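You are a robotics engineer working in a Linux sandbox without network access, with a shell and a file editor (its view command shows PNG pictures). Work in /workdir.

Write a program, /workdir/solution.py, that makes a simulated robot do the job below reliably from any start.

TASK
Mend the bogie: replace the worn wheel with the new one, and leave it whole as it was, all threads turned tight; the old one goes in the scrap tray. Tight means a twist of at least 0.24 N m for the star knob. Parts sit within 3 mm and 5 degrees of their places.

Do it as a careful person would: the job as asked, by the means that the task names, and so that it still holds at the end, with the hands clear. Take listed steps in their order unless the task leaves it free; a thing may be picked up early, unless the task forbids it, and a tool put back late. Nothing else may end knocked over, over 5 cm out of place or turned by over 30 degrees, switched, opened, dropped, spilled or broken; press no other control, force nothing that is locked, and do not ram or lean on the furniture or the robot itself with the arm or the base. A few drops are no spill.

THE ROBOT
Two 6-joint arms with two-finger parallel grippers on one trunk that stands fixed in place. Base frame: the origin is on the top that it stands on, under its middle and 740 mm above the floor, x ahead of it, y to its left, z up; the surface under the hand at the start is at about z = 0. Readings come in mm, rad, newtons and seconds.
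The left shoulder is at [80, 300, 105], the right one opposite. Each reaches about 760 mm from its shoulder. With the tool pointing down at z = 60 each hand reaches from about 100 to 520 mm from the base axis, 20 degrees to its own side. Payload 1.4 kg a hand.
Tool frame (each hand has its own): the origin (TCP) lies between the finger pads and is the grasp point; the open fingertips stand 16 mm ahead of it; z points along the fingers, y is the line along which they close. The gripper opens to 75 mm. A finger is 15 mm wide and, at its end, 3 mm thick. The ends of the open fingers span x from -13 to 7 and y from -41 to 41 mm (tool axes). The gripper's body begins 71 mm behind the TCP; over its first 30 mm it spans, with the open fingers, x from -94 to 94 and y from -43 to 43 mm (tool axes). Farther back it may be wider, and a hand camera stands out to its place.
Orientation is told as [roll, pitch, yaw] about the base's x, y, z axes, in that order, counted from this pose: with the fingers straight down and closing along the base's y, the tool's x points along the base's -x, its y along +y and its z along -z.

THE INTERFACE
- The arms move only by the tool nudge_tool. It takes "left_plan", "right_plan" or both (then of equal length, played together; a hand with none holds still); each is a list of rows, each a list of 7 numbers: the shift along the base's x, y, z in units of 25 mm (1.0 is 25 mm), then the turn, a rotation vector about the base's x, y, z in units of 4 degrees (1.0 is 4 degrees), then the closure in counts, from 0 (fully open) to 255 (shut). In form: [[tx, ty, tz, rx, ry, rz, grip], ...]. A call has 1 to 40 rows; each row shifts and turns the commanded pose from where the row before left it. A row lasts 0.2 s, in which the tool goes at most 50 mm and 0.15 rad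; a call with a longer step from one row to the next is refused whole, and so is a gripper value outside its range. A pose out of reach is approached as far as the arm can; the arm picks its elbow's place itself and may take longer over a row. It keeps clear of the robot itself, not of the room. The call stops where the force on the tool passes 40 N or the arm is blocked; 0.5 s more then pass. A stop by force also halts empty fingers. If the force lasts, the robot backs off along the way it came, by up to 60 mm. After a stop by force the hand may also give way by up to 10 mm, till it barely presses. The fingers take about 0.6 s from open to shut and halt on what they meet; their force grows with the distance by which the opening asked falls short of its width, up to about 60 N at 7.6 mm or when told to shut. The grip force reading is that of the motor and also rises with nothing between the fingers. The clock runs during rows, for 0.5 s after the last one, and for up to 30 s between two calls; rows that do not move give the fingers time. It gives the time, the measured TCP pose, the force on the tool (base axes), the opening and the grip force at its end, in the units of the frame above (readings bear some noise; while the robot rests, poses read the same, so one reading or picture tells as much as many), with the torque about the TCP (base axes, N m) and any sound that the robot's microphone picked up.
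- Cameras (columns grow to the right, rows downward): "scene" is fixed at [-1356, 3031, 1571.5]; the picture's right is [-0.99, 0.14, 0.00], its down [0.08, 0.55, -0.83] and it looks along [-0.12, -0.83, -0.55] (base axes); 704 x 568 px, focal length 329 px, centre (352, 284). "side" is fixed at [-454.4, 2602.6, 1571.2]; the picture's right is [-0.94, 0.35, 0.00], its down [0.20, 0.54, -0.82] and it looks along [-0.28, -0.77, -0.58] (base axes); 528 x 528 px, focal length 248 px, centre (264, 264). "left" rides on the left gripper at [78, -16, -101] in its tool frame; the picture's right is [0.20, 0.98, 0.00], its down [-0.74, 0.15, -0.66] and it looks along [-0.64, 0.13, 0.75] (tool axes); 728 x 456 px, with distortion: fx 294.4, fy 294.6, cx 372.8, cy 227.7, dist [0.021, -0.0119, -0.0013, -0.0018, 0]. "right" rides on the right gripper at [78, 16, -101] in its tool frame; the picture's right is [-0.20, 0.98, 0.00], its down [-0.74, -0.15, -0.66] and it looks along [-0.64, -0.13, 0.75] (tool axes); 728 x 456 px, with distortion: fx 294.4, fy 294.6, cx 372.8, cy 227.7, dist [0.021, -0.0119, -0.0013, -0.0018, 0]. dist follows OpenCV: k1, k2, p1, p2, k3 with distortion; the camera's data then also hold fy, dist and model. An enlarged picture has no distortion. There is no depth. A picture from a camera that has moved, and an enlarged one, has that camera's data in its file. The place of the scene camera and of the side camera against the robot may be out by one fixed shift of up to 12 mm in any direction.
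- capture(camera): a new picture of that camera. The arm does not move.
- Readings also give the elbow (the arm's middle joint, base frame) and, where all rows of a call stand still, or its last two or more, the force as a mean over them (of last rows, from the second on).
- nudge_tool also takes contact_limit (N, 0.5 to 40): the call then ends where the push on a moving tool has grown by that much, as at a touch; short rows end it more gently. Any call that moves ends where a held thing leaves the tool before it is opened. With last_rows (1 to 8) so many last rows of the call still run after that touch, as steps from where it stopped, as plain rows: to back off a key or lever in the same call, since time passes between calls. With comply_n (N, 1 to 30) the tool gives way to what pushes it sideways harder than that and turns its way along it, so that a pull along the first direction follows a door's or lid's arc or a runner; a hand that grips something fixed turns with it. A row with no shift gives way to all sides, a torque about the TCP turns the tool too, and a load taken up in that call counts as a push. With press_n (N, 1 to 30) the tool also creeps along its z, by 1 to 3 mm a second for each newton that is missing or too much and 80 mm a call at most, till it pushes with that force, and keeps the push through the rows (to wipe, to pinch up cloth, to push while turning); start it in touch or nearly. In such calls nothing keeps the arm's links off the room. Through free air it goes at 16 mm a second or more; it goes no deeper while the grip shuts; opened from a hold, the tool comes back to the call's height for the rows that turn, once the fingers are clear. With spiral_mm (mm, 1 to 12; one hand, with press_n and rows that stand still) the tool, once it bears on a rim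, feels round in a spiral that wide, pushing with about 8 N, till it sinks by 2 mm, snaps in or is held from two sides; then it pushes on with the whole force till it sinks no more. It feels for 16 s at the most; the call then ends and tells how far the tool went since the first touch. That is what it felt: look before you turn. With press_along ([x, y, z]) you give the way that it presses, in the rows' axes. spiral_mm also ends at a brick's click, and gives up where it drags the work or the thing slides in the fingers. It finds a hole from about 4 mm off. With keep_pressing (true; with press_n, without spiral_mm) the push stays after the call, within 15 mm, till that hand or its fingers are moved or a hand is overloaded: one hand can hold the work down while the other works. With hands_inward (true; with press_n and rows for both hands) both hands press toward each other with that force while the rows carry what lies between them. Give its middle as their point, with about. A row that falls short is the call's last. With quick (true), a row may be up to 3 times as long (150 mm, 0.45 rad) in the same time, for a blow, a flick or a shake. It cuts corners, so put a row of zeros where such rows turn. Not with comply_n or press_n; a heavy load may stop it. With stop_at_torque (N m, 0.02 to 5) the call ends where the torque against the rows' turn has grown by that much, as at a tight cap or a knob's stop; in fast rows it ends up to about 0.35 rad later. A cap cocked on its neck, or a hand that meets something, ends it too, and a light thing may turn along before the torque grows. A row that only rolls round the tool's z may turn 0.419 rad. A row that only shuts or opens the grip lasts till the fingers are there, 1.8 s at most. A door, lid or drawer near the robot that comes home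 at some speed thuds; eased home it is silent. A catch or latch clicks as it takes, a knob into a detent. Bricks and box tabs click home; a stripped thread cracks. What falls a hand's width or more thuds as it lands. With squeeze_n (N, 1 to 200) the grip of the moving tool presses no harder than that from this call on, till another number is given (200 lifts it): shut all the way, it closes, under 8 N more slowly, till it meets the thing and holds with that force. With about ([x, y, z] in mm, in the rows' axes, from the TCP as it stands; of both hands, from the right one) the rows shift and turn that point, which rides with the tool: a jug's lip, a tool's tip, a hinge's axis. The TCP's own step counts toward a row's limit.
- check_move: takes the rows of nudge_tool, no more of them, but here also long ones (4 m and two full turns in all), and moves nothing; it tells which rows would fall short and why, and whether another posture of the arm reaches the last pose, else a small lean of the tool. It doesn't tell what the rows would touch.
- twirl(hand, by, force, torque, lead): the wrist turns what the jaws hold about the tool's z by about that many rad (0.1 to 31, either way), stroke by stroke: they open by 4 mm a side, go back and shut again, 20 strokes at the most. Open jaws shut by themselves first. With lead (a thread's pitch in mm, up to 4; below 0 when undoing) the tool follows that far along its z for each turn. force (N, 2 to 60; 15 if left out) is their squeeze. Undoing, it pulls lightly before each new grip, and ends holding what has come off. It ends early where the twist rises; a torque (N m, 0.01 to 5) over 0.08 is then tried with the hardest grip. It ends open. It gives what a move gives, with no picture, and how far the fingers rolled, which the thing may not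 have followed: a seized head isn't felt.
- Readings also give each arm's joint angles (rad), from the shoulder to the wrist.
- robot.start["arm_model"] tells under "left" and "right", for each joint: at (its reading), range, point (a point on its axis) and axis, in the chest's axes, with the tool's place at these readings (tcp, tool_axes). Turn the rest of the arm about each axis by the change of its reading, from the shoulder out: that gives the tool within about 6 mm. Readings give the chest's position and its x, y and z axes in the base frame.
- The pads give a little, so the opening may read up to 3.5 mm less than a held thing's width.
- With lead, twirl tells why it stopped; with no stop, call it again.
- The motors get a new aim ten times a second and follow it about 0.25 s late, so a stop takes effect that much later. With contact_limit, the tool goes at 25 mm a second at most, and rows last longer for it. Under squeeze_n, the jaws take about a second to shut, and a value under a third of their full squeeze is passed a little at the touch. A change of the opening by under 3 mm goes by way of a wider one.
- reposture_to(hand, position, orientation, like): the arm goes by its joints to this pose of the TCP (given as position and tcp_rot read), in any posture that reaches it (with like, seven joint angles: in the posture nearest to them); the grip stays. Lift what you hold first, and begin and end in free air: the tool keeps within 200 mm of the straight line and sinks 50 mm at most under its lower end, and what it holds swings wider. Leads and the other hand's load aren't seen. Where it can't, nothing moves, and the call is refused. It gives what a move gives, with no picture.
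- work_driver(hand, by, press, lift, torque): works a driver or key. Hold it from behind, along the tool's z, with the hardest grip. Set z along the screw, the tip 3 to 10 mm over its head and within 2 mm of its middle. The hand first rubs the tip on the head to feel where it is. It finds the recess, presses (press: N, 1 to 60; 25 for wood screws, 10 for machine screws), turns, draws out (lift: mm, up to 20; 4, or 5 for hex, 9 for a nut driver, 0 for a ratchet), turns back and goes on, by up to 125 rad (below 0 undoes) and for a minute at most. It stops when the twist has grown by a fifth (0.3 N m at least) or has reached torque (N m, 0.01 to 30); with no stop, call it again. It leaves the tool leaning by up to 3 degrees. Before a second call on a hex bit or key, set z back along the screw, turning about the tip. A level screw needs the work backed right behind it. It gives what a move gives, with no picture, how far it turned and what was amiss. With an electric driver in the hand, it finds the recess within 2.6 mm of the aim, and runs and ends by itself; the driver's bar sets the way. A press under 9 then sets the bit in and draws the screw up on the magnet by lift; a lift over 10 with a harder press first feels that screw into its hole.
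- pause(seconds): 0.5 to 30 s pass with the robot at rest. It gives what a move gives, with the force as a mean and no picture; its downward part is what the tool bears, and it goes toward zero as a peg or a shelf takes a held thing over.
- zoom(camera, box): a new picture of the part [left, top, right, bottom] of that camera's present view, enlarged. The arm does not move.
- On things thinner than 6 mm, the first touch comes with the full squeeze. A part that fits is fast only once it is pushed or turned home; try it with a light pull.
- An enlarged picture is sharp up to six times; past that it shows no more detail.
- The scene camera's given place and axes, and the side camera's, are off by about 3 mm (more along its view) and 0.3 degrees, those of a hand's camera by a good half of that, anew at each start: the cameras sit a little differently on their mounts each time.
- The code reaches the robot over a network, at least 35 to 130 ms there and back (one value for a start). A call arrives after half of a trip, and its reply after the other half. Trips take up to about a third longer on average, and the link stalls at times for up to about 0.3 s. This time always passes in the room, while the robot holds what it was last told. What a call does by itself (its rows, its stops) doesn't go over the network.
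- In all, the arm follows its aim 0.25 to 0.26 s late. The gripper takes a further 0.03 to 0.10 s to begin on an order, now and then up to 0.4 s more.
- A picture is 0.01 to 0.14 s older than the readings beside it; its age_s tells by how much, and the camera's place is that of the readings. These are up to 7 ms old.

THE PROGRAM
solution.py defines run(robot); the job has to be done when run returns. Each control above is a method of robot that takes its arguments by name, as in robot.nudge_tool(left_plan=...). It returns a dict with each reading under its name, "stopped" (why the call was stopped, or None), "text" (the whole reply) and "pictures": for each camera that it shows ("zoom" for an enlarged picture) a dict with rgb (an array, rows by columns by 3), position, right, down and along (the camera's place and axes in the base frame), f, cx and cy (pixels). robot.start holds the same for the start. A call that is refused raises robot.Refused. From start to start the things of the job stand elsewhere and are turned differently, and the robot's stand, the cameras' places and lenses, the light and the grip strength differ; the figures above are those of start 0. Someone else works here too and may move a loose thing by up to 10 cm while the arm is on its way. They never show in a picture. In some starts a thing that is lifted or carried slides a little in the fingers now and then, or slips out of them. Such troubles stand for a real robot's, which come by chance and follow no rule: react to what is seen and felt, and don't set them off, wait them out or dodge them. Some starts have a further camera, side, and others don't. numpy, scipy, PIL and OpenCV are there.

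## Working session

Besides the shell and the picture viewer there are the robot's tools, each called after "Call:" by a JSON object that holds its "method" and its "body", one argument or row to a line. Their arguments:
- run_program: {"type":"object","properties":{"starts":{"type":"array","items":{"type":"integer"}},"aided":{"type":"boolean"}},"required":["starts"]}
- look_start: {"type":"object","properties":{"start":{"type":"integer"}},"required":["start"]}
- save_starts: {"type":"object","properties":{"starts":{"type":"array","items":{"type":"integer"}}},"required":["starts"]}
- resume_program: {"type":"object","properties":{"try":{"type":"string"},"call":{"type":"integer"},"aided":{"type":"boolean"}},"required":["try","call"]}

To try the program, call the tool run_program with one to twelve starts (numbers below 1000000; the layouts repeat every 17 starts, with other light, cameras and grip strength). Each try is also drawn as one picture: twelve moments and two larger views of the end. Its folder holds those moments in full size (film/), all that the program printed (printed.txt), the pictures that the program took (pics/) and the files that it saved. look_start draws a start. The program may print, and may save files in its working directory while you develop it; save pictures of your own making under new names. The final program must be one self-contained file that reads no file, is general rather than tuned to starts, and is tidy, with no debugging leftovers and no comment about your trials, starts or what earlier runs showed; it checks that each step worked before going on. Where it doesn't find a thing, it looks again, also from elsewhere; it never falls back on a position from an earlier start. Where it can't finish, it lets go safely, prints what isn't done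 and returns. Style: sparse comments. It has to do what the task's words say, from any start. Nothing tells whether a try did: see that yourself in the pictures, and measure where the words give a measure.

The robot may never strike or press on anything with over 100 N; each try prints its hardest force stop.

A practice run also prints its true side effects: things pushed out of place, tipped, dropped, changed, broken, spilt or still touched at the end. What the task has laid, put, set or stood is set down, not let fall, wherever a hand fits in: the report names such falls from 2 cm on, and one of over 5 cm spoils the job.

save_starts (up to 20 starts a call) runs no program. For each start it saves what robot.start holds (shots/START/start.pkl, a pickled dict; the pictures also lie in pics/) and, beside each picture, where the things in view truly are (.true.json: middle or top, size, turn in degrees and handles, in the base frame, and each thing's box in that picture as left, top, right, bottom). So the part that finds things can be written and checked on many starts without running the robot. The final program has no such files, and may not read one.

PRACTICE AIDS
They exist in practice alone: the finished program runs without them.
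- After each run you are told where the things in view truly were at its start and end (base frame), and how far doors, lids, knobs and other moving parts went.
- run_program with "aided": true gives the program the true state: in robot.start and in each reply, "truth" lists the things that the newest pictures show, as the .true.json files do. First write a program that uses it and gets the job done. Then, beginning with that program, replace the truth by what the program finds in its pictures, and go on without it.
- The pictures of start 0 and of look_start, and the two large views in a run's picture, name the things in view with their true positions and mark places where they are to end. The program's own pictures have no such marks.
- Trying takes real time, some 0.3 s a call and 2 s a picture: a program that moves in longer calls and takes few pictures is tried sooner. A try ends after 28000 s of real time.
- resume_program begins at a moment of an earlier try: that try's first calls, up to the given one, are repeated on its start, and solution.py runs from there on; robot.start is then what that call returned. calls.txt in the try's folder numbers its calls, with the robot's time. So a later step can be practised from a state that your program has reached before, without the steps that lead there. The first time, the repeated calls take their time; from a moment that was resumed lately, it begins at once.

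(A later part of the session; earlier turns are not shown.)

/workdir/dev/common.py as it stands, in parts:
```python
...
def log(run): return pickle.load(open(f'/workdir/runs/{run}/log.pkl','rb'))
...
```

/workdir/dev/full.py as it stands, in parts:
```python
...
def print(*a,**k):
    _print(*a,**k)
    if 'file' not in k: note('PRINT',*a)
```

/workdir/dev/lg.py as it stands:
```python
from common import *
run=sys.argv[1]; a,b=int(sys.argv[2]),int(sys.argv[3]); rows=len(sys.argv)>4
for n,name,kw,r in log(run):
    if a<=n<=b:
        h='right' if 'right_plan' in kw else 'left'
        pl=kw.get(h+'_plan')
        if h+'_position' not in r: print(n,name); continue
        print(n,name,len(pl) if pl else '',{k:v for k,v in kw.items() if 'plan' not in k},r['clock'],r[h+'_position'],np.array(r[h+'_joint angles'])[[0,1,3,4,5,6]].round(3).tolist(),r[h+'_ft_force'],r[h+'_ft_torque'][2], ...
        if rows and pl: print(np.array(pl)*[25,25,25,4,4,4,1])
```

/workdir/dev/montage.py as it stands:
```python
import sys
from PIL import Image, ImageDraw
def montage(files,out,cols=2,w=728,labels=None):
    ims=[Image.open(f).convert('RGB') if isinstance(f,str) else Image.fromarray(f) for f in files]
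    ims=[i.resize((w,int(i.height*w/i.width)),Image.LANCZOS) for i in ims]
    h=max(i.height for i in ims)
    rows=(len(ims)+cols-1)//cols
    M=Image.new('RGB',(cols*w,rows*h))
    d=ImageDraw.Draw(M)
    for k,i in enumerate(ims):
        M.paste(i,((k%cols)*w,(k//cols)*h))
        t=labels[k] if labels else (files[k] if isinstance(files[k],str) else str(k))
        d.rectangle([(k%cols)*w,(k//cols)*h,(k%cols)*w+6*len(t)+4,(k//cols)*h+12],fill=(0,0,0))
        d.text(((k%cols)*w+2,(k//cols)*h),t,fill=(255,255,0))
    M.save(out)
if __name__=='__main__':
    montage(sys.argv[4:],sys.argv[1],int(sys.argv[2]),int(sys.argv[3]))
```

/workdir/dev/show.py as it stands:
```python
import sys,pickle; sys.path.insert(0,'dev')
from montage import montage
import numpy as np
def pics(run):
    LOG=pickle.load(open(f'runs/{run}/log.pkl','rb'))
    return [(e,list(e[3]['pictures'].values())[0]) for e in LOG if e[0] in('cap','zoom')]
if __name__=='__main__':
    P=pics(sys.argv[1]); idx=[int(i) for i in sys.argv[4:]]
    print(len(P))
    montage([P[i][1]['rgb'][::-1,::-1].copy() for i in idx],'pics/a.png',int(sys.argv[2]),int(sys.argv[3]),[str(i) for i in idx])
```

Call:
{"method": "run_program", "body": {
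  "starts": [19,1,6,7,10,11,12,14],
  "aided": true
}}

```text
start 19: the program ran to its end; ended at 749 s after 311 calls; force stops 0; side effects: none; picture: runs/029_start19/film.png
truly, at the start (base frame, mm): wheel middle [448.0, 91.0, 38.0], turned 180.0 degrees; wheel guard middle [400.0, 91.0, 65.0], turned -180.0 degrees; star knob middle [448.0, 91.0, 70.0], turned -180.0 degrees; worn wheel middle [352.0, 91.0, 38.0], turned 180.0 degrees; leaflet middle [427.0, -123.0, 133.0], turned -171.0 degrees; scrap tray middle [680.0, 91.0, 18.0], turned -180.0 degrees
truly, at the end (base frame, mm): wheel middle [448.0, 91.0, 38.0], turned 180.0 degrees; wheel middle [352.0, 91.0, 38.0], turned 72.0 degrees; wheel guard middle [400.0, 91.0, 65.0], turned 180.0 degrees; star knob middle [448.0, 91.0, 70.0], turned -83.0 degrees; star knob middle [352.0, 91.0, 70.0], turned 153.0 degrees; worn wheel middle [692.0, 89.0, 17.0], turned -163.0 degrees; scrap tray top [684.0, 89.0, 4.0], turned -180.0 degrees; leaflet middle [427.0, -123.0, 133.0], turned -171.0 degrees
done
real 941 cpu 49

start 1: the program ran to its end; ended at 622 s after 268 calls; force stops 0; side effects: none; picture: runs/029_start1/film.png
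truly, at the start (base frame, mm): leaflet middle [495.0, 206.0, 133.0], turned -106.0 degrees; scrap tray middle [259.0, 530.0, 18.0], turned -90.0 degrees
truly, at the end (base frame, mm): wheel middle [259.0, 298.0, 38.0], turned -90.0 degrees; wheel guard middle [259.0, 250.0, 65.0], turned -90.0 degrees; star knob middle [259.0, 298.0, 70.0], turned -168.0 degrees; worn wheel middle [258.0, 529.0, 17.0], turned -14.0 degrees; scrap tray middle [259.0, 530.0, 18.0], turned -90.0 degrees; leaflet middle [495.0, 206.0, 133.0], turned -106.0 degrees
done
real 841 cpu 42

start 6: the program ran to its end; ended at 675 s after 314 calls; force stops 0; side effects: none; picture: runs/029_start6/film.png
truly, at the start (base frame, mm): wheel middle [159.0, -167.0, 13.0], turned -30.0 degrees; worn wheel middle [309.0, 102.0, 38.0], turned -90.0 degrees; scrap tray top [309.0, 430.0, 4.0], turned -90.0 degrees; leaflet middle [575.0, 214.0, 133.0], turned -80.0 degrees; scrap tray middle [309.0, 430.0, 18.0], turned -90.0 degrees
truly, at the end (base frame, mm): wheel middle [309.0, 198.0, 38.0], turned -90.0 degrees; wheel middle [309.0, 102.0, 38.0], turned -6.0 degrees; wheel guard middle [309.0, 150.0, 65.0], turned -91.0 degrees; star knob middle [309.0, 198.0, 70.0], turned -123.0 degrees; star knob middle [309.0, 102.0, 70.0], turned 174.0 degrees; worn wheel middle [310.0, 431.0, 17.0], turned -40.0 degrees; scrap tray top [309.0, 430.0, 4.0], turned -90.0 degrees; scrap tray middle [309.0, 430.0, 18.0], turned -90.0 degrees; leaflet middle [575.0, 214.0, 133.0], turned -80.0 degrees
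done
real 911 cpu 48

start 7: the program ran to its end; ended at 706 s after 329 calls; force stops 0; side effects: none; picture: runs/029_start7/film.png
truly, at the start (base frame, mm): wheel middle [323.0, -197.0, 13.0], turned -62.0 degrees; wheel guard middle [309.0, 150.0, 65.0], turned -90.0 degrees; scrap tray top [309.0, 430.0, 4.0], turned -90.0 degrees; leaflet middle [514.0, 141.0, 133.0], turned -90.0 degrees; scrap tray middle [309.0, 430.0, 18.0], turned -90.0 degrees
truly, at the end (base frame, mm): wheel middle [309.0, 198.0, 38.0], turned -90.0 degrees; wheel middle [309.0, 102.0, 38.0], turned 52.0 degrees; wheel guard middle [309.0, 150.0, 65.0], turned -90.0 degrees; star knob middle [309.0, 198.0, 70.0], turned -129.0 degrees; star knob middle [309.0, 102.0, 70.0], turned 168.0 degrees; worn wheel middle [308.0, 430.0, 17.0], turned -41.0 degrees; scrap tray top [309.0, 430.0, 4.0], turned -90.0 degrees; scrap tray middle [309.0, 430.0, 18.0], turned -90.0 degrees; leaflet middle [514.0, 141.0, 133.0], turned -90.0 degrees
done
real 955 cpu 50

start 10: the program ran to its end; ended at 1087 s after 564 calls; force stops 0; side effects: none; picture: runs/029_start10/film.png
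truly, at the start (base frame, mm): scrap tray middle [259.0, 430.0, 18.0], turned -90.0 degrees; leaflet middle [519.0, 17.0, 133.0], turned -89.0 degrees
truly, at the end (base frame, mm): wheel middle [259.0, 198.0, 38.0], turned -90.0 degrees; wheel middle [116.0, -94.0, 13.0], turned -120.0 degrees; wheel guard middle [243.0, -58.0, 13.0], turned -149.0 degrees; star knob middle [185.0, 175.0, 9.0], turned 105.0 degrees; star knob middle [175.0, 106.0, 9.0], turned -99.0 degrees; scrap tray middle [259.0, 430.0, 18.0], turned -90.0 degrees
Trying again: the hand can't get to where the new wheel is or has to go.
Trying again: the new wheel isn't where it was seen.
Trying again: the hand can't get to where the new wheel is or has to go.
Trying again: the new wheel isn't where it was seen.
Trying again: the hand can't get to where the new wheel is or has to go.
FAILED the hand can't get to where the new wheel is or has to go 562
real 1294 cpu 157

start 11: the program ran to its end; ended at 645 s after 267 calls; force stops 0; side effects: none; picture: runs/029_start11/film.png
truly, at the start (base frame, mm): wheel middle [309.0, 298.0, 38.0], turned -90.0 degrees; wheel guard middle [309.0, 250.0, 65.0], turned -90.0 degrees; star knob middle [309.0, 298.0, 70.0], turned -90.0 degrees; scrap tray top [309.0, 530.0, 4.0], turned -90.0 degrees; leaflet middle [570.0, 316.0, 133.0], turned -103.0 degrees; scrap tray middle [309.0, 530.0, 18.0], turned -90.0 degrees
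truly, at the end (base frame, mm): wheel middle [309.0, 298.0, 38.0], turned -90.0 degrees; wheel middle [309.0, 202.0, 38.0], turned -161.0 degrees; wheel guard middle [309.0, 250.0, 65.0], turned -91.0 degrees; star knob middle [309.0, 298.0, 70.0], turned -60.0 degrees; star knob middle [309.0, 202.0, 70.0], turned -52.0 degrees; worn wheel middle [308.0, 532.0, 17.0], turned -23.0 degrees; scrap tray top [309.0, 530.0, 4.0], turned -90.0 degrees; scrap tray middle [309.0, 530.0, 18.0], turned -90.0 degrees; leaflet middle [570.0, 316.0, 133.0], turned -103.0 degrees
done
real 885 cpu 45

start 12: the program ran to its end; ended at 685 s after 280 calls; force stops 0; side effects: none; picture: runs/029_start12/film.png
truly, at the start (base frame, mm): wheel middle [418.0, -126.0, 13.0], turned -4.0 degrees; scrap tray top [309.0, 430.0, 4.0], turned -90.0 degrees; leaflet middle [583.0, 262.0, 133.0], turned -90.0 degrees; scrap tray middle [309.0, 430.0, 18.0], turned -90.0 degrees
truly, at the end (base frame, mm): wheel middle [309.0, 198.0, 38.0], turned -90.0 degrees; wheel middle [309.0, 102.0, 38.0], turned 109.0 degrees; wheel guard middle [309.0, 150.0, 65.0], turned -90.0 degrees; star knob middle [309.0, 198.0, 70.0], turned -102.0 degrees; star knob middle [309.0, 102.0, 70.0], turned 165.0 degrees; worn wheel middle [310.0, 431.0, 17.0], turned -44.0 degrees; scrap tray top [309.0, 430.0, 4.0], turned -90.0 degrees; scrap tray middle [309.0, 430.0, 18.0], turned -90.0 degrees; leaflet middle [583.0, 262.0, 133.0], turned -90.0 degrees
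  [65] left : row 1 (row 1: the arm can't take that pose from this posture; short by 0.0 mm and 0.052 rad)
done
real 865 cpu 49

start 14: the program ran to its end; ended at 755 s after 375 calls; force stops 0; side effects: none; picture: runs/029_start14/film.png
truly, at the start (base frame, mm): wheel middle [309.0, 298.0, 38.0], turned -90.0 degrees; wheel middle [275.0, 62.0, 13.0], turned -157.0 degrees; wheel guard middle [309.0, 250.0, 65.0], turned -90.0 degrees; star knob middle [309.0, 298.0, 70.0], turned -90.0 degrees; scrap tray top [309.0, 530.0, 4.0], turned -90.0 degrees; leaflet middle [577.0, 147.0, 133.0], turned -74.0 degrees; scrap tray middle [309.0, 530.0, 18.0], turned -90.0 degrees
truly, at the end (base frame, mm): wheel middle [309.0, 298.0, 38.0], turned -90.0 degrees; wheel middle [309.0, 202.0, 38.0], turned -117.0 degrees; wheel guard middle [309.0, 250.0, 65.0], turned 89.0 degrees; star knob middle [309.0, 298.0, 70.0], turned -80.0 degrees; star knob middle [309.0, 202.0, 70.0], turned -54.0 degrees; worn wheel middle [307.0, 529.0, 17.0], turned -29.0 degrees; scrap tray top [309.0, 530.0, 4.0], turned -90.0 degrees; scrap tray middle [309.0, 530.0, 18.0], turned -90.0 degrees
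  [52] left : row 8 (row 8: the arm would meet the other arm; short by 1.0 mm and 0.227 rad)
  [53] left : row 1 (row 1: the arm would meet the other arm; short by 5.0 mm and 0.0 rad)
  [54] left : row 1 (row 1: the arm would meet the other arm; short by 2.0 mm and 0.07 rad)
  [55] left : row 1 (row 1: the arm would meet the other arm; short by 2.0 mm and 0.07 rad)
  [56] left : row 1 (row 1: the arm would meet the other arm; short by 2.0 mm and 0.07 rad)
  [57] left : row 1 (row 1: the arm would meet the other arm; short by 2.0 mm and 0.07 rad)
  [58] left : row 1 (row 1: the arm would meet the other arm; short by 2.0 mm and 0.07 rad)
  [59] left : row 1 (row 1: the arm would meet the other arm; short by 5.0 mm and 0.0 rad)
  [60] left : row 1 (row 1: the arm would meet the other arm; short by 2.0 mm and 0.07 rad)
  [61] left : row 1 (row 1: the arm would meet the other arm; short by 2.0 mm and 0.07 rad)
  [62] left : row 1 (row 1: the arm would meet the other arm; short by 2.0 mm and 0.07 rad)
  [63] left : row 1 (row 1: the arm would meet the other arm; short by 2.0 mm and 0.07 rad)
  [64] left : row 1 (row 1: the arm would meet the other arm; short by 2.0 mm and 0.07 rad)
  [65] left : row 1 (row 1: the arm would meet the other arm; short by 4.0 mm and 0.0 rad)
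  [66] left : row 1 (row 1: the arm would meet the other arm; short by 2.0 mm and 0.07 rad)
  [67] left : row 1 (row 1: the arm would meet the other arm; short by 2.0 mm and 0.07 rad)
  [68] left : row 1 (row 1: the arm would meet the other arm; short by 2.0 mm and 0.07 rad)
  [69] left : row 1 (row 1: the arm would meet the other arm; short by 2.0 mm and 0.07 rad)
  [70] left : row 1 (row 1: the arm would meet the other arm; short by 3.0 mm and 0.07 rad)
Trying again: the fingers don't get round the right knob.
  [112] left : row 1 (row 1: the arm can't take that pose from this posture; short by 0.0 mm and 0.052 rad)
Trying again: the fingers don't get round the left knob.
done
real 955 cpu 58
```

```bash
cd /workdir; sed -n '/STEP fit the new/,$p' runs/029_start10/trace.txt | grep -v "look" | cut -c1-170 | head -40; grep "find new" runs/029_start10/trace.txt | head -8| cut -c1-170; OMP_NUM_THREADS=1 python3 - <<'E'
import sys; sys.path.insert(0,'dev')
from common import *
from collections import Counter
L=log('029_start10'); print(Counter(e[1] for e in L))
for e in [e for e in L if e[1]=='check_move' and 'would meet' in e[3]['text']][:3]: print(e[0],e[3]['text'][:600])
E
```

```text
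118 STEP fit the new wheel
121   confirm new wheel False (0.0, 0.0, 1) [165.9 -12.9   1.2] yaw -73.5 tilt 0.4 []
122   find new wheel False (0.0, 0.01, 6) [165.9 -12.9   1.2] yaw -73.5 tilt 0.4 [] 29
124   find new wheel False (0.0, 0.01, 5) [165.9 -12.9   1.2] yaw -73.5 tilt 0.4 [] 30
126   find new wheel False (0.0, 0.0, 4) [165.9 -12.9   1.2] yaw -73.5 tilt 0.4 [] 31
128   find new wheel False (0.38, 0.68, 5) [165.9 -12.9   1.2] yaw -73.5 tilt 0.4 [] 32
130   find new wheel False (0.3, 0.57, 3) [165.9 -12.9   1.2] yaw -73.5 tilt 0.4 [] 33
132   find new wheel False (0.0, 0.0, 2) [165.9 -12.9   1.2] yaw -73.5 tilt 0.4 [] 33
134   find new wheel False (0.0, 0.0, 2) [165.9 -12.9   1.2] yaw -73.5 tilt 0.4 [] 33
136   find new wheel False (0.0, 0.0, 2) [165.9 -12.9   1.2] yaw -73.5 tilt 0.4 [] 34
138   find new wheel False (0.28, 0.59, 3) [165.9 -12.9   1.2] yaw -73.5 tilt 0.4 [] 35
140   find new wheel False (0.31, 0.58, 4) [165.9 -12.9   1.2] yaw -73.5 tilt 0.4 [] 36
142   find new wheel False (0.0, 0.0, 3) [165.9 -12.9   1.2] yaw -73.5 tilt 0.4 [] 37
144   find new wheel False (0.0, 0.0, 4) [165.9 -12.9   1.2] yaw -73.5 tilt 0.4 [] 38
155   find new wheel True (0.79, 0.99, 4) [127.8 -97.9   1.3] yaw -62.6 tilt 0.3 [([116.0, -94.0, 13.0], -120.0, 0)] 41
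178 PRINT Trying again: the hand can't get to where the new wheel is or has to go.
180   find new wheel False (0.0, 0.0, 2) [127.8 -97.9   1.3] yaw -62.6 tilt 0.3 [([116.0, -94.0, 13.0], -120.0, 0)] 44
182   find new wheel False (0.25, 0.95, 5) [127.8 -97.9   1.3] yaw -62.6 tilt 0.3 [([116.0, -94.0, 13.0], -120.0, 0)] 45
184   find new wheel False (0.0, 0.0, 4) [127.8 -97.9   1.3] yaw -62.6 tilt 0.3 [([116.0, -94.0, 13.0], -120.0, 0)] 46
186   find new wheel True (0.51, 0.85, 5) [ 128.4 -100.     1. ] yaw -77.3 tilt 0.5 [([116.0, -94.0, 13.0], -120.0, 0)] 47
189   confirm new wheel False (0.0, 0.0, 1) [ 128.4 -100.     1. ] yaw -77.3 tilt 0.5 [([116.0, -94.0, 13.0], -120.0, 0)]
190   find new wheel False (0.38, 0.47, 3) [ 128.4 -100.     1. ] yaw -77.3 tilt 0.5 [([116.0, -94.0, 13.0], -120.0, 0)] 48
192   find new wheel False (0.19, 0.97, 5) [ 128.4 -100.     1. ] yaw -77.3 tilt 0.5 [([116.0, -94.0, 13.0], -120.0, 0)] 49
194   find new wheel False (0.0, 0.0, 4) [ 128.4 -100.     1. ] yaw -77.3 tilt 0.5 [([116.0, -94.0, 13.0], -120.0, 0)] 49
196   find new wheel True (0.52, 0.85, 5) [128.5 -99.8   1. ] yaw -73.6 tilt 0.4 [([116.0, -94.0, 13.0], -120.0, 0)] 50
199   confirm new wheel False (0.0, 0.0, 1) [128.5 -99.8   1. ] yaw -73.6 tilt 0.4 [([116.0, -94.0, 13.0], -120.0, 0)]
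200   find new wheel False (0.0, 0.0, 3) [128.5 -99.8   1. ] yaw -73.6 tilt 0.4 [([116.0, -94.0, 13.0], -120.0, 0)] 51
202   find new wheel False (0.19, 1.0, 5) [128.5 -99.8   1. ] yaw -73.6 tilt 0.4 [([116.0, -94.0, 13.0], -120.0, 0)] 52
204   find new wheel False (0.0, 0.0, 4) [128.5 -99.8   1. ] yaw -73.6 tilt 0.4 [([116.0, -94.0, 13.0], -120.0, 0)] 53
206   find new wheel True (0.48, 0.83, 5) [128.5 -99.7   0.9] yaw 9.7 tilt 0.3 [([116.0, -94.0, 13.0], -120.0, 0)] 54
209   confirm new wheel False (0.0, 0.0, 1) [128.5 -99.7   0.9] yaw 9.7 tilt 0.3 [([116.0, -94.0, 13.0], -120.0, 0)]
210   find new wheel False (0.16, 0.21, 3) [128.5 -99.7   0.9] yaw 9.7 tilt 0.3 [([116.0, -94.0, 13.0], -120.0, 0)] 55
212   find new wheel False (0.19, 1.0, 5) [128.5 -99.7   0.9] yaw 9.7 tilt 0.3 [([116.0, -94.0, 13.0], -120.0, 0)] 56
214   find new wheel False (0.0, 0.0, 4) [128.5 -99.7   0.9] yaw 9.7 tilt 0.3 [([116.0, -94.0, 13.0], -120.0, 0)] 57
216   find new wheel True (0.49, 0.83, 5) [127.9 -99.9   1.3] yaw 10.4 tilt 0.6 [([116.0, -94.0, 13.0], -120.0, 0)] 57
219   confirm new wheel False (0.0, 0.0, 1) [127.9 -99.9   1.3] yaw 10.4 tilt 0.6 [([116.0, -94.0, 13.0], -120.0, 0)]
220   find new wheel False (0.0, 0.0, 3) [127.9 -99.9   1.3] yaw 10.4 tilt 0.6 [([116.0, -94.0, 13.0], -120.0, 0)] 58
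222   find new wheel False (0.22, 0.97, 5) [127.9 -99.9   1.3] yaw 10.4 tilt 0.6 [([116.0, -94.0, 13.0], -120.0, 0)] 59
224   find new wheel False (0.0, 0.0, 4) [127.9 -99.9   1.3] yaw 10.4 tilt 0.6 [([116.0, -94.0, 13.0], -120.0, 0)] 60
226   find new wheel True (0.51, 0.85, 5) [128.2 -99.4   1.3] yaw 9.7 tilt 0.8 [([116.0, -94.0, 13.0], -120.0, 0)] 61
12   find new wheel False (0.04, 0.35, 2) None [([259.0, 198.0, 38.0], -90.0, 0), ([156.0, -10.0, 13.0], -108.0, 0), ([259.0, 150.0, 65.0], -90.0, 0), ([259.0, 102.0, 38.
14   find new wheel False (0.25, 0.5, 4) None [([259.0, 198.0, 38.0], -90.0, 0), ([156.0, -10.0, 13.0], -108.0, 0), ([259.0, 150.0, 65.0], -90.0, 0), ([259.0, 102.0, 38.0
16   find new wheel False (0.0, 0.0, 2) None [([259.0, 198.0, 38.0], -90.0, 0), ([259.0, 150.0, 65.0], -90.0, 0), ([259.0, 102.0, 38.0], -90.0, 0)] 6
18   find new wheel True (0.62, 0.99, 3) [165.9 -12.9   1.2] yaw -73.5 tilt 0.4 [([156.0, -10.0, 13.0], -108.0, 0)] 7
122   find new wheel False (0.0, 0.01, 6) [165.9 -12.9   1.2] yaw -73.5 tilt 0.4 [] 29
124   find new wheel False (0.0, 0.01, 5) [165.9 -12.9   1.2] yaw -73.5 tilt 0.4 [] 30
126   find new wheel False (0.0, 0.0, 4) [165.9 -12.9   1.2] yaw -73.5 tilt 0.4 [] 31
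128   find new wheel False (0.38, 0.68, 5) [165.9 -12.9   1.2] yaw -73.5 tilt 0.4 [] 32
Counter({'nudge_tool': 243, 'capture': 171, 'check_move': 115, 'zoom': 33})
156 left hand would fall short: row 13, 14, 15, 16, 17, 18, 19, 20, 21, 22, 23, 24, 25, 26, 27, 28, 29, 30, 31, 32, 33, 34, 35, 36 (row 13: the arm would meet the other arm; short by 17.0 mm and 0.087 rad; no clear posture reaches the last pose from here; it does with the tool turned by [-0.209, -0.157, 0.0] rad about the base axes)
157 left hand would fall short: row 12, 13, 14, 15, 16, 17, 18, 19, 20, 21, 22, 23, 24, 25, 26, 27, 28, 29, 30, 31, 32, 33, 34, 35, 36 (row 12: the arm would meet the other arm; short by 5.0 mm and 0.017 rad; no clear posture reaches the last pose from here; it does with the tool turned by [-0.122, -0.227, 0.0] rad about the base axes)
158 left hand would fall short: row 12, 13, 14, 15, 16, 17, 18, 19, 20, 21, 22, 23, 24, 25, 26, 27, 28, 29, 30, 31, 32, 33, 34, 35, 36 (row 12: the arm would meet the other arm; short by 10.0 mm and 0.052 rad; no clear posture reaches the last pose from here; it does with the tool turned by [-0.175, -0.192, 0.0] rad about the base axes)
```

```bash
cd /workdir && grep -v "look\|row 1" runs/029_start14/trace.txt | cut -c1-170 | head -90;  OMP_NUM_THREADS=1 python3 dev/lg.py 029_start14 50 54
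```

```text
11 flaws [ 16.27  -4.28  -8.96 -60.37 -13.7   20.48  -1.58   0.89  -0.11  -1.14  -1.1   -0.87 -13.51   8.82   0.39]
12   find new wheel False (0.0, 0.0, 0) None [([309.0, 298.0, 38.0], -90.0, 0), ([275.0, 62.0, 13.0], -157.0, 0), ([309.0, 250.0, 65.0], -90.0, 0), ([309.0, 202.0, 38.0],
12   find scrap tray False (0.0, 0.0, 0) None [([309.0, 530.0, 18.0], -90.0, 0)] 5
14   find new wheel False (0.19, 0.43, 2) None [([309.0, 298.0, 38.0], -90.0, 0), ([275.0, 62.0, 13.0], -157.0, 0), ([309.0, 250.0, 65.0], -90.0, 0), ([309.0, 202.0, 38.0
14   find scrap tray False (0.01, 0.02, 1) None [([309.0, 530.0, 18.0], -90.0, 0)] 6
16   find new wheel False (0.05, 0.3, 2) None [([309.0, 298.0, 38.0], -90.0, 0), ([275.0, 62.0, 13.0], -157.0, 0), ([309.0, 250.0, 65.0], -90.0, 0), ([309.0, 202.0, 38.0]
16   find scrap tray True (0.84, 0.97, 1) [320.3 536.8  -3.1] yaw 88.1 tilt 1.0 [([309.0, 530.0, 18.0], -90.0, 0)] 7
18   find new wheel False (0.17, 0.42, 3) None [([309.0, 298.0, 38.0], -90.0, 0), ([275.0, 62.0, 13.0], -157.0, 0), ([309.0, 250.0, 65.0], -90.0, 0), ([309.0, 202.0, 38.0
20   find new wheel False (0.21, 0.47, 1) None [([275.0, 62.0, 13.0], -157.0, 0), ([309.0, 250.0, 65.0], -90.0, 0)] 8
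22   find new wheel False (0.0, 0.0, 0) None [([275.0, 62.0, 13.0], -157.0, 0), ([309.0, 250.0, 65.0], -90.0, 0)] 8
24   find new wheel False (0.0, 0.0, 0) None [([309.0, 298.0, 38.0], -90.0, 0), ([275.0, 62.0, 13.0], -157.0, 0), ([309.0, 250.0, 65.0], -90.0, 0), ([309.0, 202.0, 38.0],
26   find new wheel False (0.21, 0.46, 3) None [([309.0, 298.0, 38.0], -90.0, 0), ([275.0, 62.0, 13.0], -157.0, 0), ([309.0, 250.0, 65.0], -90.0, 0), ([309.0, 202.0, 38.0
28   find new wheel False (0.2, 0.44, 2) None [([309.0, 298.0, 38.0], -90.0, 0), ([275.0, 62.0, 13.0], -157.0, 0), ([309.0, 250.0, 65.0], -90.0, 0), ([309.0, 202.0, 38.0]
30   find new wheel False (0.22, 0.46, 1) None [([275.0, 62.0, 13.0], -157.0, 0), ([309.0, 250.0, 65.0], -90.0, 0), ([309.0, 202.0, 38.0], -90.0, 0)] 11
32   find new wheel False (0.0, 0.0, 2) None [([309.0, 298.0, 38.0], -90.0, 0), ([275.0, 62.0, 13.0], -157.0, 0), ([309.0, 250.0, 65.0], -90.0, 0), ([309.0, 202.0, 38.0],
34   find new wheel False (0.0, 0.0, 0) None [([309.0, 298.0, 38.0], -90.0, 0), ([275.0, 62.0, 13.0], -157.0, 0), ([309.0, 250.0, 65.0], -90.0, 0), ([309.0, 202.0, 38.0],
47   find new wheel False (0.45, 0.69, 2) None [([309.0, 298.0, 38.0], -90.0, 0), ([275.0, 62.0, 13.0], -157.0, 0), ([309.0, 250.0, 65.0], -90.0, 0), ([309.0, 202.0, 38.0
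49   find new wheel True (0.73, 0.99, 1) [270.5  64.5   0.4] yaw 50.0 tilt 0.2 [([275.0, 62.0, 13.0], -157.0, 0)] 15
49 STEP take off the right knob
51   confirm right knob True (0.73, 0.85, 3) [308.9 204.   61.6] yaw -92.0 tilt 0.2 [([309.0, 202.0, 70.0], -90.0, 0)]
52 PRINT   [52] left : row 8 (row 8: the arm would meet the other arm; short by 1.0 mm and 0.227 rad)
57   settle False 4 [-0.3  0.1  0.8 -0.3 -0.8 54.8]
63   settle False 4 [-0.6  0.1  0.7 -0.3 -0.8 54.7]
69   settle False 4 [-1.3 -0.2  0.5 -0.2 -0.9 54.8]
70 PRINT Trying again: the fingers don't get round the right knob.
73   find right knob True (0.76, 0.92, 12) [308.7 203.8  61.8] yaw -89.9 tilt 0.1 [([309.0, 202.0, 70.0], -90.0, 0)] 18
75   confirm right knob True (0.71, 0.84, 3) [308.9 203.9  61.5] yaw -91.4 tilt 0.2 [([309.0, 202.0, 70.0], -90.0, 0)]
77 turn True 129.9 over 0.8 spin 2.03 [ 0.4  1.2 -0.6  0.9  0.8 -0. ] [-0.9  0.5 -9.5] -0.11 31.9 [([309.0, 202.0, 71.0], 141.0, 0)]
79 turn True 138.3 over 1.61 spin 2.03 [ 0.5  1.  -0.8  0.3  0.6 -0. ] [ -0.2  -1.2 -11.8] -0.1 32.5 [([309.0, 202.0, 72.0], 13.0, 0)]
81 turn True 146.6 over 2.41 spin 2.03 [-0.   1.4  0.3  0.5  0.2 -0. ] [ -0.9   0.  -11.9] -0.15 32.8 [([309.0, 202.0, 73.0], -116.0, 0)]
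83 turn True 155.0 over 3.21 spin 2.03 [ 0.2  1.9 -0.   0.4  0.6 -0. ] [ -0.6  -0.5 -11.7] -0.1 32.1 [([309.0, 202.0, 74.0], 114.0, 0)]
85   settle True 1 [ 0.1  1.8  1.8  0.9 -0.2  0. ]
86 turn True 164.9 over 4.01 spin 2.03 [ 0.5 -1.2  1.7 -0.6  0.6  0. ] [ -1.   -1.5 -11. ] -0.1 32.3 [([309.0, 202.0, 75.0], -13.0, 0)]
88   settle True 1 [ 1.1  1.  -0.6  0.  -0.3  0. ]
89 turn True 174.1 over 4.82 spin 2.03 [ 0.3 -0.  -1.   0.4  0.7 -0. ] [ -1.8  -0.6 -11.6] -0.09 32.8 [([309.0, 202.0, 75.0], -142.0, 0)]
91 turn True 182.5 over 5.62 spin 2.03 [ 0.   1.2 -0.6  0.4  0.7 -0. ] [ -1.7   0.4 -12.1] -0.08 32.5 [([309.0, 202.0, 76.0], 89.0, 0)]
93 turn True 191.7 over 6.42 spin 2.04 [ 0.   2.1  0.3  0.6  0.8 -0. ] [ -1.4  -0.4 -11.9] -0.08 31.9 [([309.0, 202.0, 77.0], -40.0, 0)]
95   settle True 1 [0.3 0.7 1.  0.3 0.1 0.1]
96 turn True 201.8 over 7.22 spin 2.03 [ 0.5 -0.1  1.4 -0.5  0.7  0. ] [ -1.   -0.8 -11.2] -0.09 32.5 [([309.0, 202.0, 78.0], -168.0, 0)]
98   settle True 1 [-0.4  1.7  0.5  0.8  0.2  0. ]
99 turn True 210.9 over 7.5 spin 2.04 [ 2.4  2.1 15.8 -0.6 -0.3 -0. ] [-1.2  0.9 -3.1] -0.03 32.8 [([310.0, 204.0, 94.0], 64.0, 1)]
101   confirm right knob True (0.62, 0.68, 1) [312.  205.2  93.6] yaw 63.5 tilt 1.8 [([312.0, 203.0, 103.0], 65.0, 1)]
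104   confirm right knob True (0.63, 0.78, 1) [229.8 162.3  17.1] yaw -85.9 tilt 0.5 [([232.0, 160.0, 26.0], -85.0, 1)]
107   confirm right knob True (0.69, 0.83, 3) [232.6 162.7   0.4] yaw -86.4 tilt 0.5 [([234.0, 159.0, 9.0], -85.0, 0)]
107 STEP take off the left knob
109   confirm left knob True (0.75, 0.92, 3) [311.6 300.1  61.8] yaw -91.5 tilt 0.1 [([309.0, 298.0, 70.0], -90.0, 0)]
111 turn True 236.4 over 0.8 spin 2.03 [-0.   0.2 -0.5  0.2  1.1 -0. ] [ -2.2  -1.4 -12.7] -0.12 32.8 [([309.0, 298.0, 71.0], 141.0, 0)]
117   settle False 4 [-15.4   3.1  -0.3   0.6   3.8  -0.2]
123   settle False 4 [-4.1  0.1 -7.2 -0.2  0.9  0. ]
129   settle False 4 [-4.7  0.7 -5.1  0.   1.1  0.1]
130 PRINT Trying again: the fingers don't get round the left knob.
132   find left knob True (0.71, 0.92, 10) [311.7 300.2  62.2] yaw 141.0 tilt 0.1 [([309.0, 298.0, 71.0], 142.0, 0)] 24
134   confirm left knob True (0.74, 0.86, 3) [311.7 300.1  62.1] yaw 140.6 tilt 0.1 [([309.0, 298.0, 71.0], 142.0, 0)]
137   settle True 2 [-0.8 -1.2 -0.7 -0.2  0.1  0.1]
137   reach_down 3
138 turn True 278.7 over 0.88 spin 2.04 [-1.3  1.  -0.8  1.7  0.3  0. ] [ -1.9  -1.6 -12.7] -0.1 32.1 [([309.0, 298.0, 72.0], 12.0, 0)]
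140 turn True 286.9 over 1.69 spin 2.03 [-1.4  1.5 -2.2  1.5  0.4  0. ] [ -0.3   0.1 -11.6] -0.13 32.3 [([309.0, 298.0, 73.0], -116.0, 0)]
142   settle True 1 [ 1.  -0.8 -3.1 -0.  -0.2 -0.1]
143 turn True 296.0 over 2.49 spin 2.03 [-0.5 -0.2 -2.6  0.6  0.1  0. ] [ -0.4  -0.8 -12.4] -0.08 32.8 [([309.0, 298.0, 74.0], 116.0, 0)]
145 turn True 304.4 over 3.29 spin 2.04 [-1.4  1.1 -2.9  1.2  0.5  0. ] [  0.    0.1 -12.8] -0.11 32.3 [([309.0, 298.0, 75.0], -13.0, 0)]
147 turn True 312.7 over 4.1 spin 2.03 [-1.1  1.8 -1.5  0.5  0.4 -0. ] [  0.   -2.1 -11.4] -0.11 31.9 [([309.0, 298.0, 75.0], -141.0, 0)]
149 turn True 321.1 over 4.9 spin 2.03 [-0.9  1.7 -1.1  0.7  0.1  0. ] [ -1.3  -2.8 -13.3] -0.12 32.5 [([309.0, 298.0, 76.0], 91.0, 0)]
151 turn True 329.4 over 5.7 spin 2.03 [-0.9  1.4 -1.1  0.6  0.3 -0. ] [ -0.9  -1.3 -13.1] -0.1 32.8 [([309.0, 298.0, 77.0], -39.0, 0)]
153 turn True 337.8 over 6.5 spin 2.03 [-1.3  2.2 -1.1  0.4  0.4 -0. ] [  1.2  -3.  -12.5] -0.11 31.9 [([309.0, 298.0, 78.0], -169.0, 0)]
155 turn True 346.1 over 7.31 spin 2.05 [-0.1  3.4 13.   0.  -0.7 -0. ] [-0.2  1.1 -2.3] -0.1 32.5 [([309.0, 300.0, 92.0], 64.0, 1)]
157   confirm left knob True (0.82, 0.93, 1) [310.8 303.4  93.6] yaw 63.3 tilt 2.0 [([308.0, 301.0, 104.0], 64.0, 1)]
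160   confirm left knob True (0.6, 0.78, 1) [229.2 362.9  14.9] yaw -26.3 tilt 0.8 [([224.0, 357.0, 23.0], -25.0, 2)]
163   confirm left knob True (0.54, 0.67, 3) [227.6 361.7  -1. ] yaw -28.8 tilt 0.8 [([223.0, 356.0, 9.0], -26.0, 0)]
163 STEP take off the guard
166   confirm guard True (0.84, 0.95, 1) [310.2 252.   51.8] yaw -91.6 tilt 0.1 [([309.0, 250.0, 65.0], -90.0, 0)]
171   confirm guard True (0.89, 0.97, 1) [309.1 252.8  87.3] yaw -91.5 tilt 0.4 [([307.0, 251.0, 101.0], -90.0, 1)]
174   confirm guard True (0.87, 0.99, 1) [307.1 420.6  12.9] yaw -1.9 tilt 0.5 [([301.0, 418.0, 26.0], 0.0, 1)]
177   confirm guard True (0.83, 0.98, 1) [308.4 423.4   0.1] yaw -1.6 tilt 1.0 [([302.0, 419.0, 13.0], 0.0, 0)]
177 STEP put the worn wheel in the scrap tray
180   confirm worn wheel True (0.69, 0.86, 1) [308.7 203.9  24.7] yaw -91.4 tilt 0.2 [([309.0, 202.0, 38.0], -90.0, 0)]
185   confirm worn wheel True (0.65, 0.77, 1) [307.9 204.6  86.3] yaw -91.8 tilt 1.2 [([308.0, 203.0, 100.0], -90.0, 1)]
188   confirm scrap tray True (0.73, 0.82, 1) [317.8 532.2   1.7] yaw 88.4 tilt 0.5 [([309.0, 530.0, 18.0], -90.0, 0)]
191   confirm scrap tray True (0.73, 0.82, 1) [318.6 531.7   2.1] yaw 88.4 tilt 0.6 [([309.0, 530.0, 18.0], -90.0, 0)]
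193   confirm worn wheel True (0.52, 0.71, 1) [318.6 534.6  17.6] yaw -30.7 tilt 0.5 [([309.0, 531.0, 30.0], -30.0, 1)]
196   confirm worn wheel True (0.54, 0.73, 1) [316.5 532.8   5.4] yaw -30.3 tilt 0.5 [([307.0, 529.0, 17.0], -29.0, 0)]
196 STEP fit the new wheel
199   confirm new wheel True (0.67, 0.95, 1) [270.2  63.8   0.8] yaw 46.9 tilt 0.4 [([275.0, 62.0, 13.0], -157.0, 0)]
204   confirm new wheel True (0.81, 0.99, 1) [269.2  64.6  14.6] yaw 46.4 tilt 1.0 [([274.0, 62.0, 26.0], -157.0, 1)]
208   confirm new wheel True (0.59, 0.95, 1) [310.8 203.   80.3] yaw 82.8 tilt 0.2 [([310.0, 201.0, 94.0], -120.0, 1)]
211   confirm new wheel True (0.58, 0.93, 1) [309.3 203.6  80.4] yaw 82.4 tilt 0.4 [([309.0, 202.0, 94.0], -120.0, 1)]
211   line_up 3 [ 0.6 -0.6  3.9 -0.1  0.4 -1.2]
212   eased 6 [ 0.6 -0.4 -7.9  0.8  2.7 -1.2] [-1.5  0.3 -0.9]
214   confirm new wheel True (0.57, 0.93, 1) [309.2 204.1  55.1] yaw 82.9 tilt 0.2 [([309.0, 202.0, 69.0], -119.0, 1)]
215   confirm new wheel True (0.55, 0.91, 1) [310.  203.9  55.2] yaw 82.4 tilt 0.2 [([310.0, 202.0, 69.0], -119.0, 1)]
218   confirm new wheel True (0.58, 0.95, 1) [308.7 203.8  55.3] yaw 82.0 tilt 0.3 [([309.0, 202.0, 69.0], -119.0, 1)]
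50 nudge_tool 18 {'quick': True} 95.3 [306.8, 204.9, 111.5] [0.257, 0.155, 1.723, 1.339, 1.576, 0.759] [0.5, 1.4, 1.6] -0.05 75.0 
51 zoom
52 nudge_tool 15 {'quick': True} 98.4 [312.1, 211.9, 103.8] [0.482, 0.133, 1.78, 1.292, 1.593, -0.918] [3.6, -0.8, 0.3] 0.05 47.0 
53 nudge_tool 11 {} 99.2 [313.6, 211.9, 103.8] [0.482, 0.133, 1.78, 1.292, 1.593, -0.949] [3.3, -1.2, 1.3] 0.04 47.0 
54 nudge_tool 10 {} 100.0 [313.6, 211.9, 103.8] [0.483, 0.133, 1.78, 1.292, 1.593, -0.949] [2.9, -0.7, 1.0] 0.09 47.0 
```

```bash
cd /workdir && export OMP_NUM_THREADS=1; python3 dev/lg.py 029_start14 110 130 | cut -c1-170; python3 dev/lg.py 029_start14 113 114 r | cut -c1-170; python3 dev/lg.py 029_start12 62 68 | cut -c1-170; python3 - <<'E'
import cv2,numpy as np
ims=[cv2.imread(f'runs/{r}/o{n:03}.jpg') for r,n in (('029_start14',18),('029_start14',28),('029_start14',47),('029_start10',189),('029_start10',128),('029_start10',140))]
ims=[cv2.resize(i,(728,456)) for i in ims]
cv2.imwrite('pics/a.png',np.vstack([np.hstack(ims[i:i+2]) for i in (0,2,4)]))
E
```

```text
110 nudge_tool 10 {'quick': True} 232.4 [312.3, 301.5, 79.6] [0.166, -0.063, 2.068, 1.203, 1.58, -1.881] [-0.3, -1.2, 1.7] 0.05 47.7 
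111 nudge_tool 16 {'quick': True} 236.4 [307.3, 292.3, 79.9] [-0.131, -0.052, 2.054, 1.23, 1.587, 1.85] [-2.2, -1.4, -12.7] -0.12 32.8 
112 nudge_tool 18 {'quick': True} 238.2 [308.6, 292.9, 79.6] [-0.131, -0.049, 2.051, 1.229, 1.588, 1.852] [0.4, -0.3, -0.1] 0.0 48.7 
113 nudge_tool 33 {} 245.4 [316.2, 298.7, 123.9] [0.176, -0.072, 1.901, 1.368, 1.58, -1.857] [2.5, -2.1, 1.5] 0.03 48.7 
114 nudge_tool 2 {} 246.4 [292.2, 305.1, 99.9] [0.168, -0.075, 2.002, 1.365, 1.583, -1.892] [2.9, -1.9, 1.1] 0.06 48.7 
115 nudge_tool 2 {} 247.3 [294.4, 305.0, 100.8] [0.162, -0.075, 1.997, 1.361, 1.576, -1.888] [-1.8, -1.0, -1.5] -0.02 48.7 
116 nudge_tool 2 {} 248.3 [294.9, 304.6, 102.0] [0.168, -0.075, 1.993, 1.363, 1.581, -1.883] [-2.7, 1.6, -1.2] -0.08 48.7 
117 nudge_tool 2 {} 249.2 [295.7, 304.4, 101.7] [0.168, -0.075, 1.993, 1.36, 1.581, -1.883] [0.8, 1.0, 2.4] -0.07 48.7 
118 nudge_tool 7 {} 251.2 [290.0, 307.0, 95.9] [0.173, -0.082, 2.028, 1.347, 1.597, -1.874] [-1.5, -0.7, 16.7] -0.12 48.3 
119 nudge_tool 3 {} 252.3 [316.3, 299.3, 92.5] [0.162, -0.079, 2.028, 1.232, 1.566, -1.883] [-2.2, -0.2, -1.3] 0.07 48.7 
120 nudge_tool 2 {} 253.3 [310.0, 300.6, 91.6] [0.168, -0.073, 2.028, 1.26, 1.574, -1.883] [-2.8, 1.1, -1.7] -0.04 48.7 
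121 nudge_tool 2 {} 254.2 [306.6, 301.8, 93.3] [0.168, -0.075, 2.025, 1.279, 1.576, -1.883] [0.8, 0.2, -3.0] -0.04 48.7 
122 nudge_tool 2 {} 255.2 [306.2, 301.9, 93.8] [0.168, -0.075, 2.021, 1.283, 1.578, -1.88] [-1.8, 1.6, -1.7] -0.05 48.7 
123 nudge_tool 2 {} 256.1 [306.5, 301.8, 94.0] [0.168, -0.075, 2.021, 1.283, 1.578, -1.878] [-0.3, 1.5, -1.7] -0.06 48.7 
124 nudge_tool 4 {} 257.5 [304.8, 302.6, 75.5] [0.166, -0.063, 2.086, 1.213, 1.578, -1.88] [-1.1, -0.3, 4.9] -0.04 48.5 
125 nudge_tool 3 {} 258.6 [312.2, 301.0, 93.7] [0.168, -0.075, 2.021, 1.257, 1.578, -1.88] [-0.4, 1.2, -0.7] -0.04 48.7 
126 nudge_tool 2 {} 259.6 [306.9, 301.7, 94.4] [0.169, -0.075, 2.021, 1.281, 1.58, -1.88] [-1.0, 1.7, -1.9] -0.05 48.7 
127 nudge_tool 2 {} 260.6 [306.2, 302.3, 95.9] [0.168, -0.075, 2.014, 1.292, 1.58, -1.88] [-1.3, 1.0, -2.7] -0.03 48.7 
128 nudge_tool 2 {} 261.6 [305.5, 301.7, 95.9] [0.171, -0.075, 2.014, 1.295, 1.58, -1.88] [-0.9, 0.4, -2.4] -0.04 48.7 
129 nudge_tool 2 {} 262.6 [305.9, 303.1, 96.2] [0.164, -0.075, 2.012, 1.293, 1.58, -1.878] [-3.3, -0.6, -1.7] -0.04 48.7 
130 nudge_tool 5 {} 264.1 [309.1, 301.3, 74.0] [0.169, -0.054, 2.082, 1.197, 1.58, -1.88] [0.8, 0.4, 2.8] 0.0 48.7 
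113 nudge_tool 33 {} 245.4 [316.2, 298.7, 123.9] [0.176, -0.072, 1.901, 1.368, 1.58, -1.857] [2.5, -2.1, 1.5] 0.03 48.7 
[[ 1.57  0.2  30.52  0.16 -1.25 -0.   91.  ]
 [ 1.92  1.13 -3.77 -0.41  0.45 -4.19 91.  ]
 [ 1.92  1.13 -3.77 -0.41  0.45 -4.19 91.  ]
 [ 3.28  0.74  0.1  -0.54 -0.79 -7.93 91.  ]
 [ 0.95  0.05  0.2  -0.55 -0.22 -8.01 91.  ]
 [-0.02 -1.32  0.14 -0.29  0.   -4.28 91.  ]
 [-0.02 -1.32  0.14 -0.29  0.   -4.28 91.  ]
 [ 0.01 -0.81  0.27 -0.58  0.   -8.16 91.  ]
 [-0.82  0.05  0.41 -0.61  0.2  -7.94 91.  ]
 [-1.47 -0.02  0.55 -0.67  0.35 -7.93 91.  ]
 [-1.87 -0.04  0.67 -0.72  0.44 -7.93 91.  ]
 [-2.07  0.18  0.74 -0.71  0.5  -7.93 91.  ]
 [-1.69  0.43  0.64 -0.69  0.4  -7.93 91.  ]
 [ 0.19  0.56  0.15 -0.68 -0.04 -7.92 91.  ]
 [ 0.21  0.54  0.11 -0.67 -0.03 -7.93 91.  ]
 [ 0.23  0.51  0.06 -0.66 -0.02 -7.93 91.  ]
 [ 0.59  0.48 -0.08 -0.65 -0.1  -7.93 91.  ]
 [ 0.52  0.43 -0.27 -0.63 -0.29 -7.93 91.  ]
 [-6.21  0.73 -0.68 -0.6  -0.18 -7.93 91.  ]
 [ 3.24  0.26 -0.14 -0.58 -0.91 -7.94 91.  ]
 [ 2.15  0.2  -0.62 -0.47 -0.46 -7.94 91.  ]
 [ 0.21  0.29 -0.21 -0.41  0.01 -7.95 91.  ]
 [ 0.18  0.24 -0.26 -0.4   0.01 -7.95 91.  ]
 [ 0.12  0.19 -0.3  -0.4   0.02 -7.95 91.  ]
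 [ 0.14  0.13 -0.33 -0.4   0.02 -7.95 91.  ]
 [ 0.1   0.08 -0.37 -0.4   0.02 -7.95 91.  ]
 [ 0.06  0.03 -0.4  -0.41  0.03 -7.95 91.  ]
 [ 0.02 -0.02 -0.42 -0.41  0.03 -7.95 91.  ]
 [-0.03 -0.08 -0.44 -0.41  0.03 -7.95 91.  ]
 [-0.07 -0.13 -0.46 -0.42  0.03 -7.95 91.  ]
 [-0.81  1.66 -0.45 -0.4   0.19 -7.55 91.  ]
 [-1.48  2.45 -0.34 -0.3   0.35 -5.43 91.  ]
 [-0.54 -0.06 -0.14 -0.11  0.12 -1.99 91.  ]]
114 nudge_tool 2 {} 246.4 [292.2, 305.1, 99.9] [0.168, -0.075, 2.002, 1.365, 1.583, -1.892] [2.9, -1.9, 1.1] 0.06 48.7 
[[-18.38   7.66 -17.64   1.66   4.2   -0.62  91.  ]
 [ -1.46   1.12  -5.76   0.13   0.24  -0.21  91.  ]]
62 nudge_tool 16 {'quick': True} 197.6 [306.5, 196.8, 85.4] [0.243, -0.01, 1.991, 1.225, 1.576, 1.892] [-1.5, -1.4, -10.0] -0.12 32.2 
63 nudge_tool 18 {'quick': True} 202.9 [313.1, 200.6, 85.1] [0.529, 0.01, 1.972, 1.211, 1.564, -1.803] [0.0, -0.3, 2.6] 0.05 48.2 
64 nudge_tool 16 {'quick': True} 206.9 [306.5, 197.8, 86.0] [0.241, -0.007, 1.984, 1.234, 1.578, 1.885] [-1.3, -0.4, -11.1] -0.08 32.6 
65 nudge_tool 18 {'quick': True} 208.8 [307.7, 197.1, 85.5] [0.243, -0.003, 1.984, 1.229, 1.58, 1.888] [-0.1, 0.5, 0.2] -0.03 47.8 
66 nudge_tool 32 {} 215.8 [316.0, 200.2, 128.5] [0.525, 0.0, 1.808, 1.375, 1.566, -1.789] [2.6, -2.2, 2.3] 0.08 47.8 
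67 nudge_tool 2 {} 216.9 [311.7, 203.1, 107.2] [0.529, 0.002, 1.895, 1.311, 1.576, -1.812] [1.3, -0.8, 1.9] 0.04 47.8 
68 nudge_tool 6 {} 218.7 [312.8, 202.5, 84.7] [0.527, 0.016, 1.97, 1.218, 1.573, -1.806] [-0.4, -0.8, 2.0] -0.06 47.8 
```

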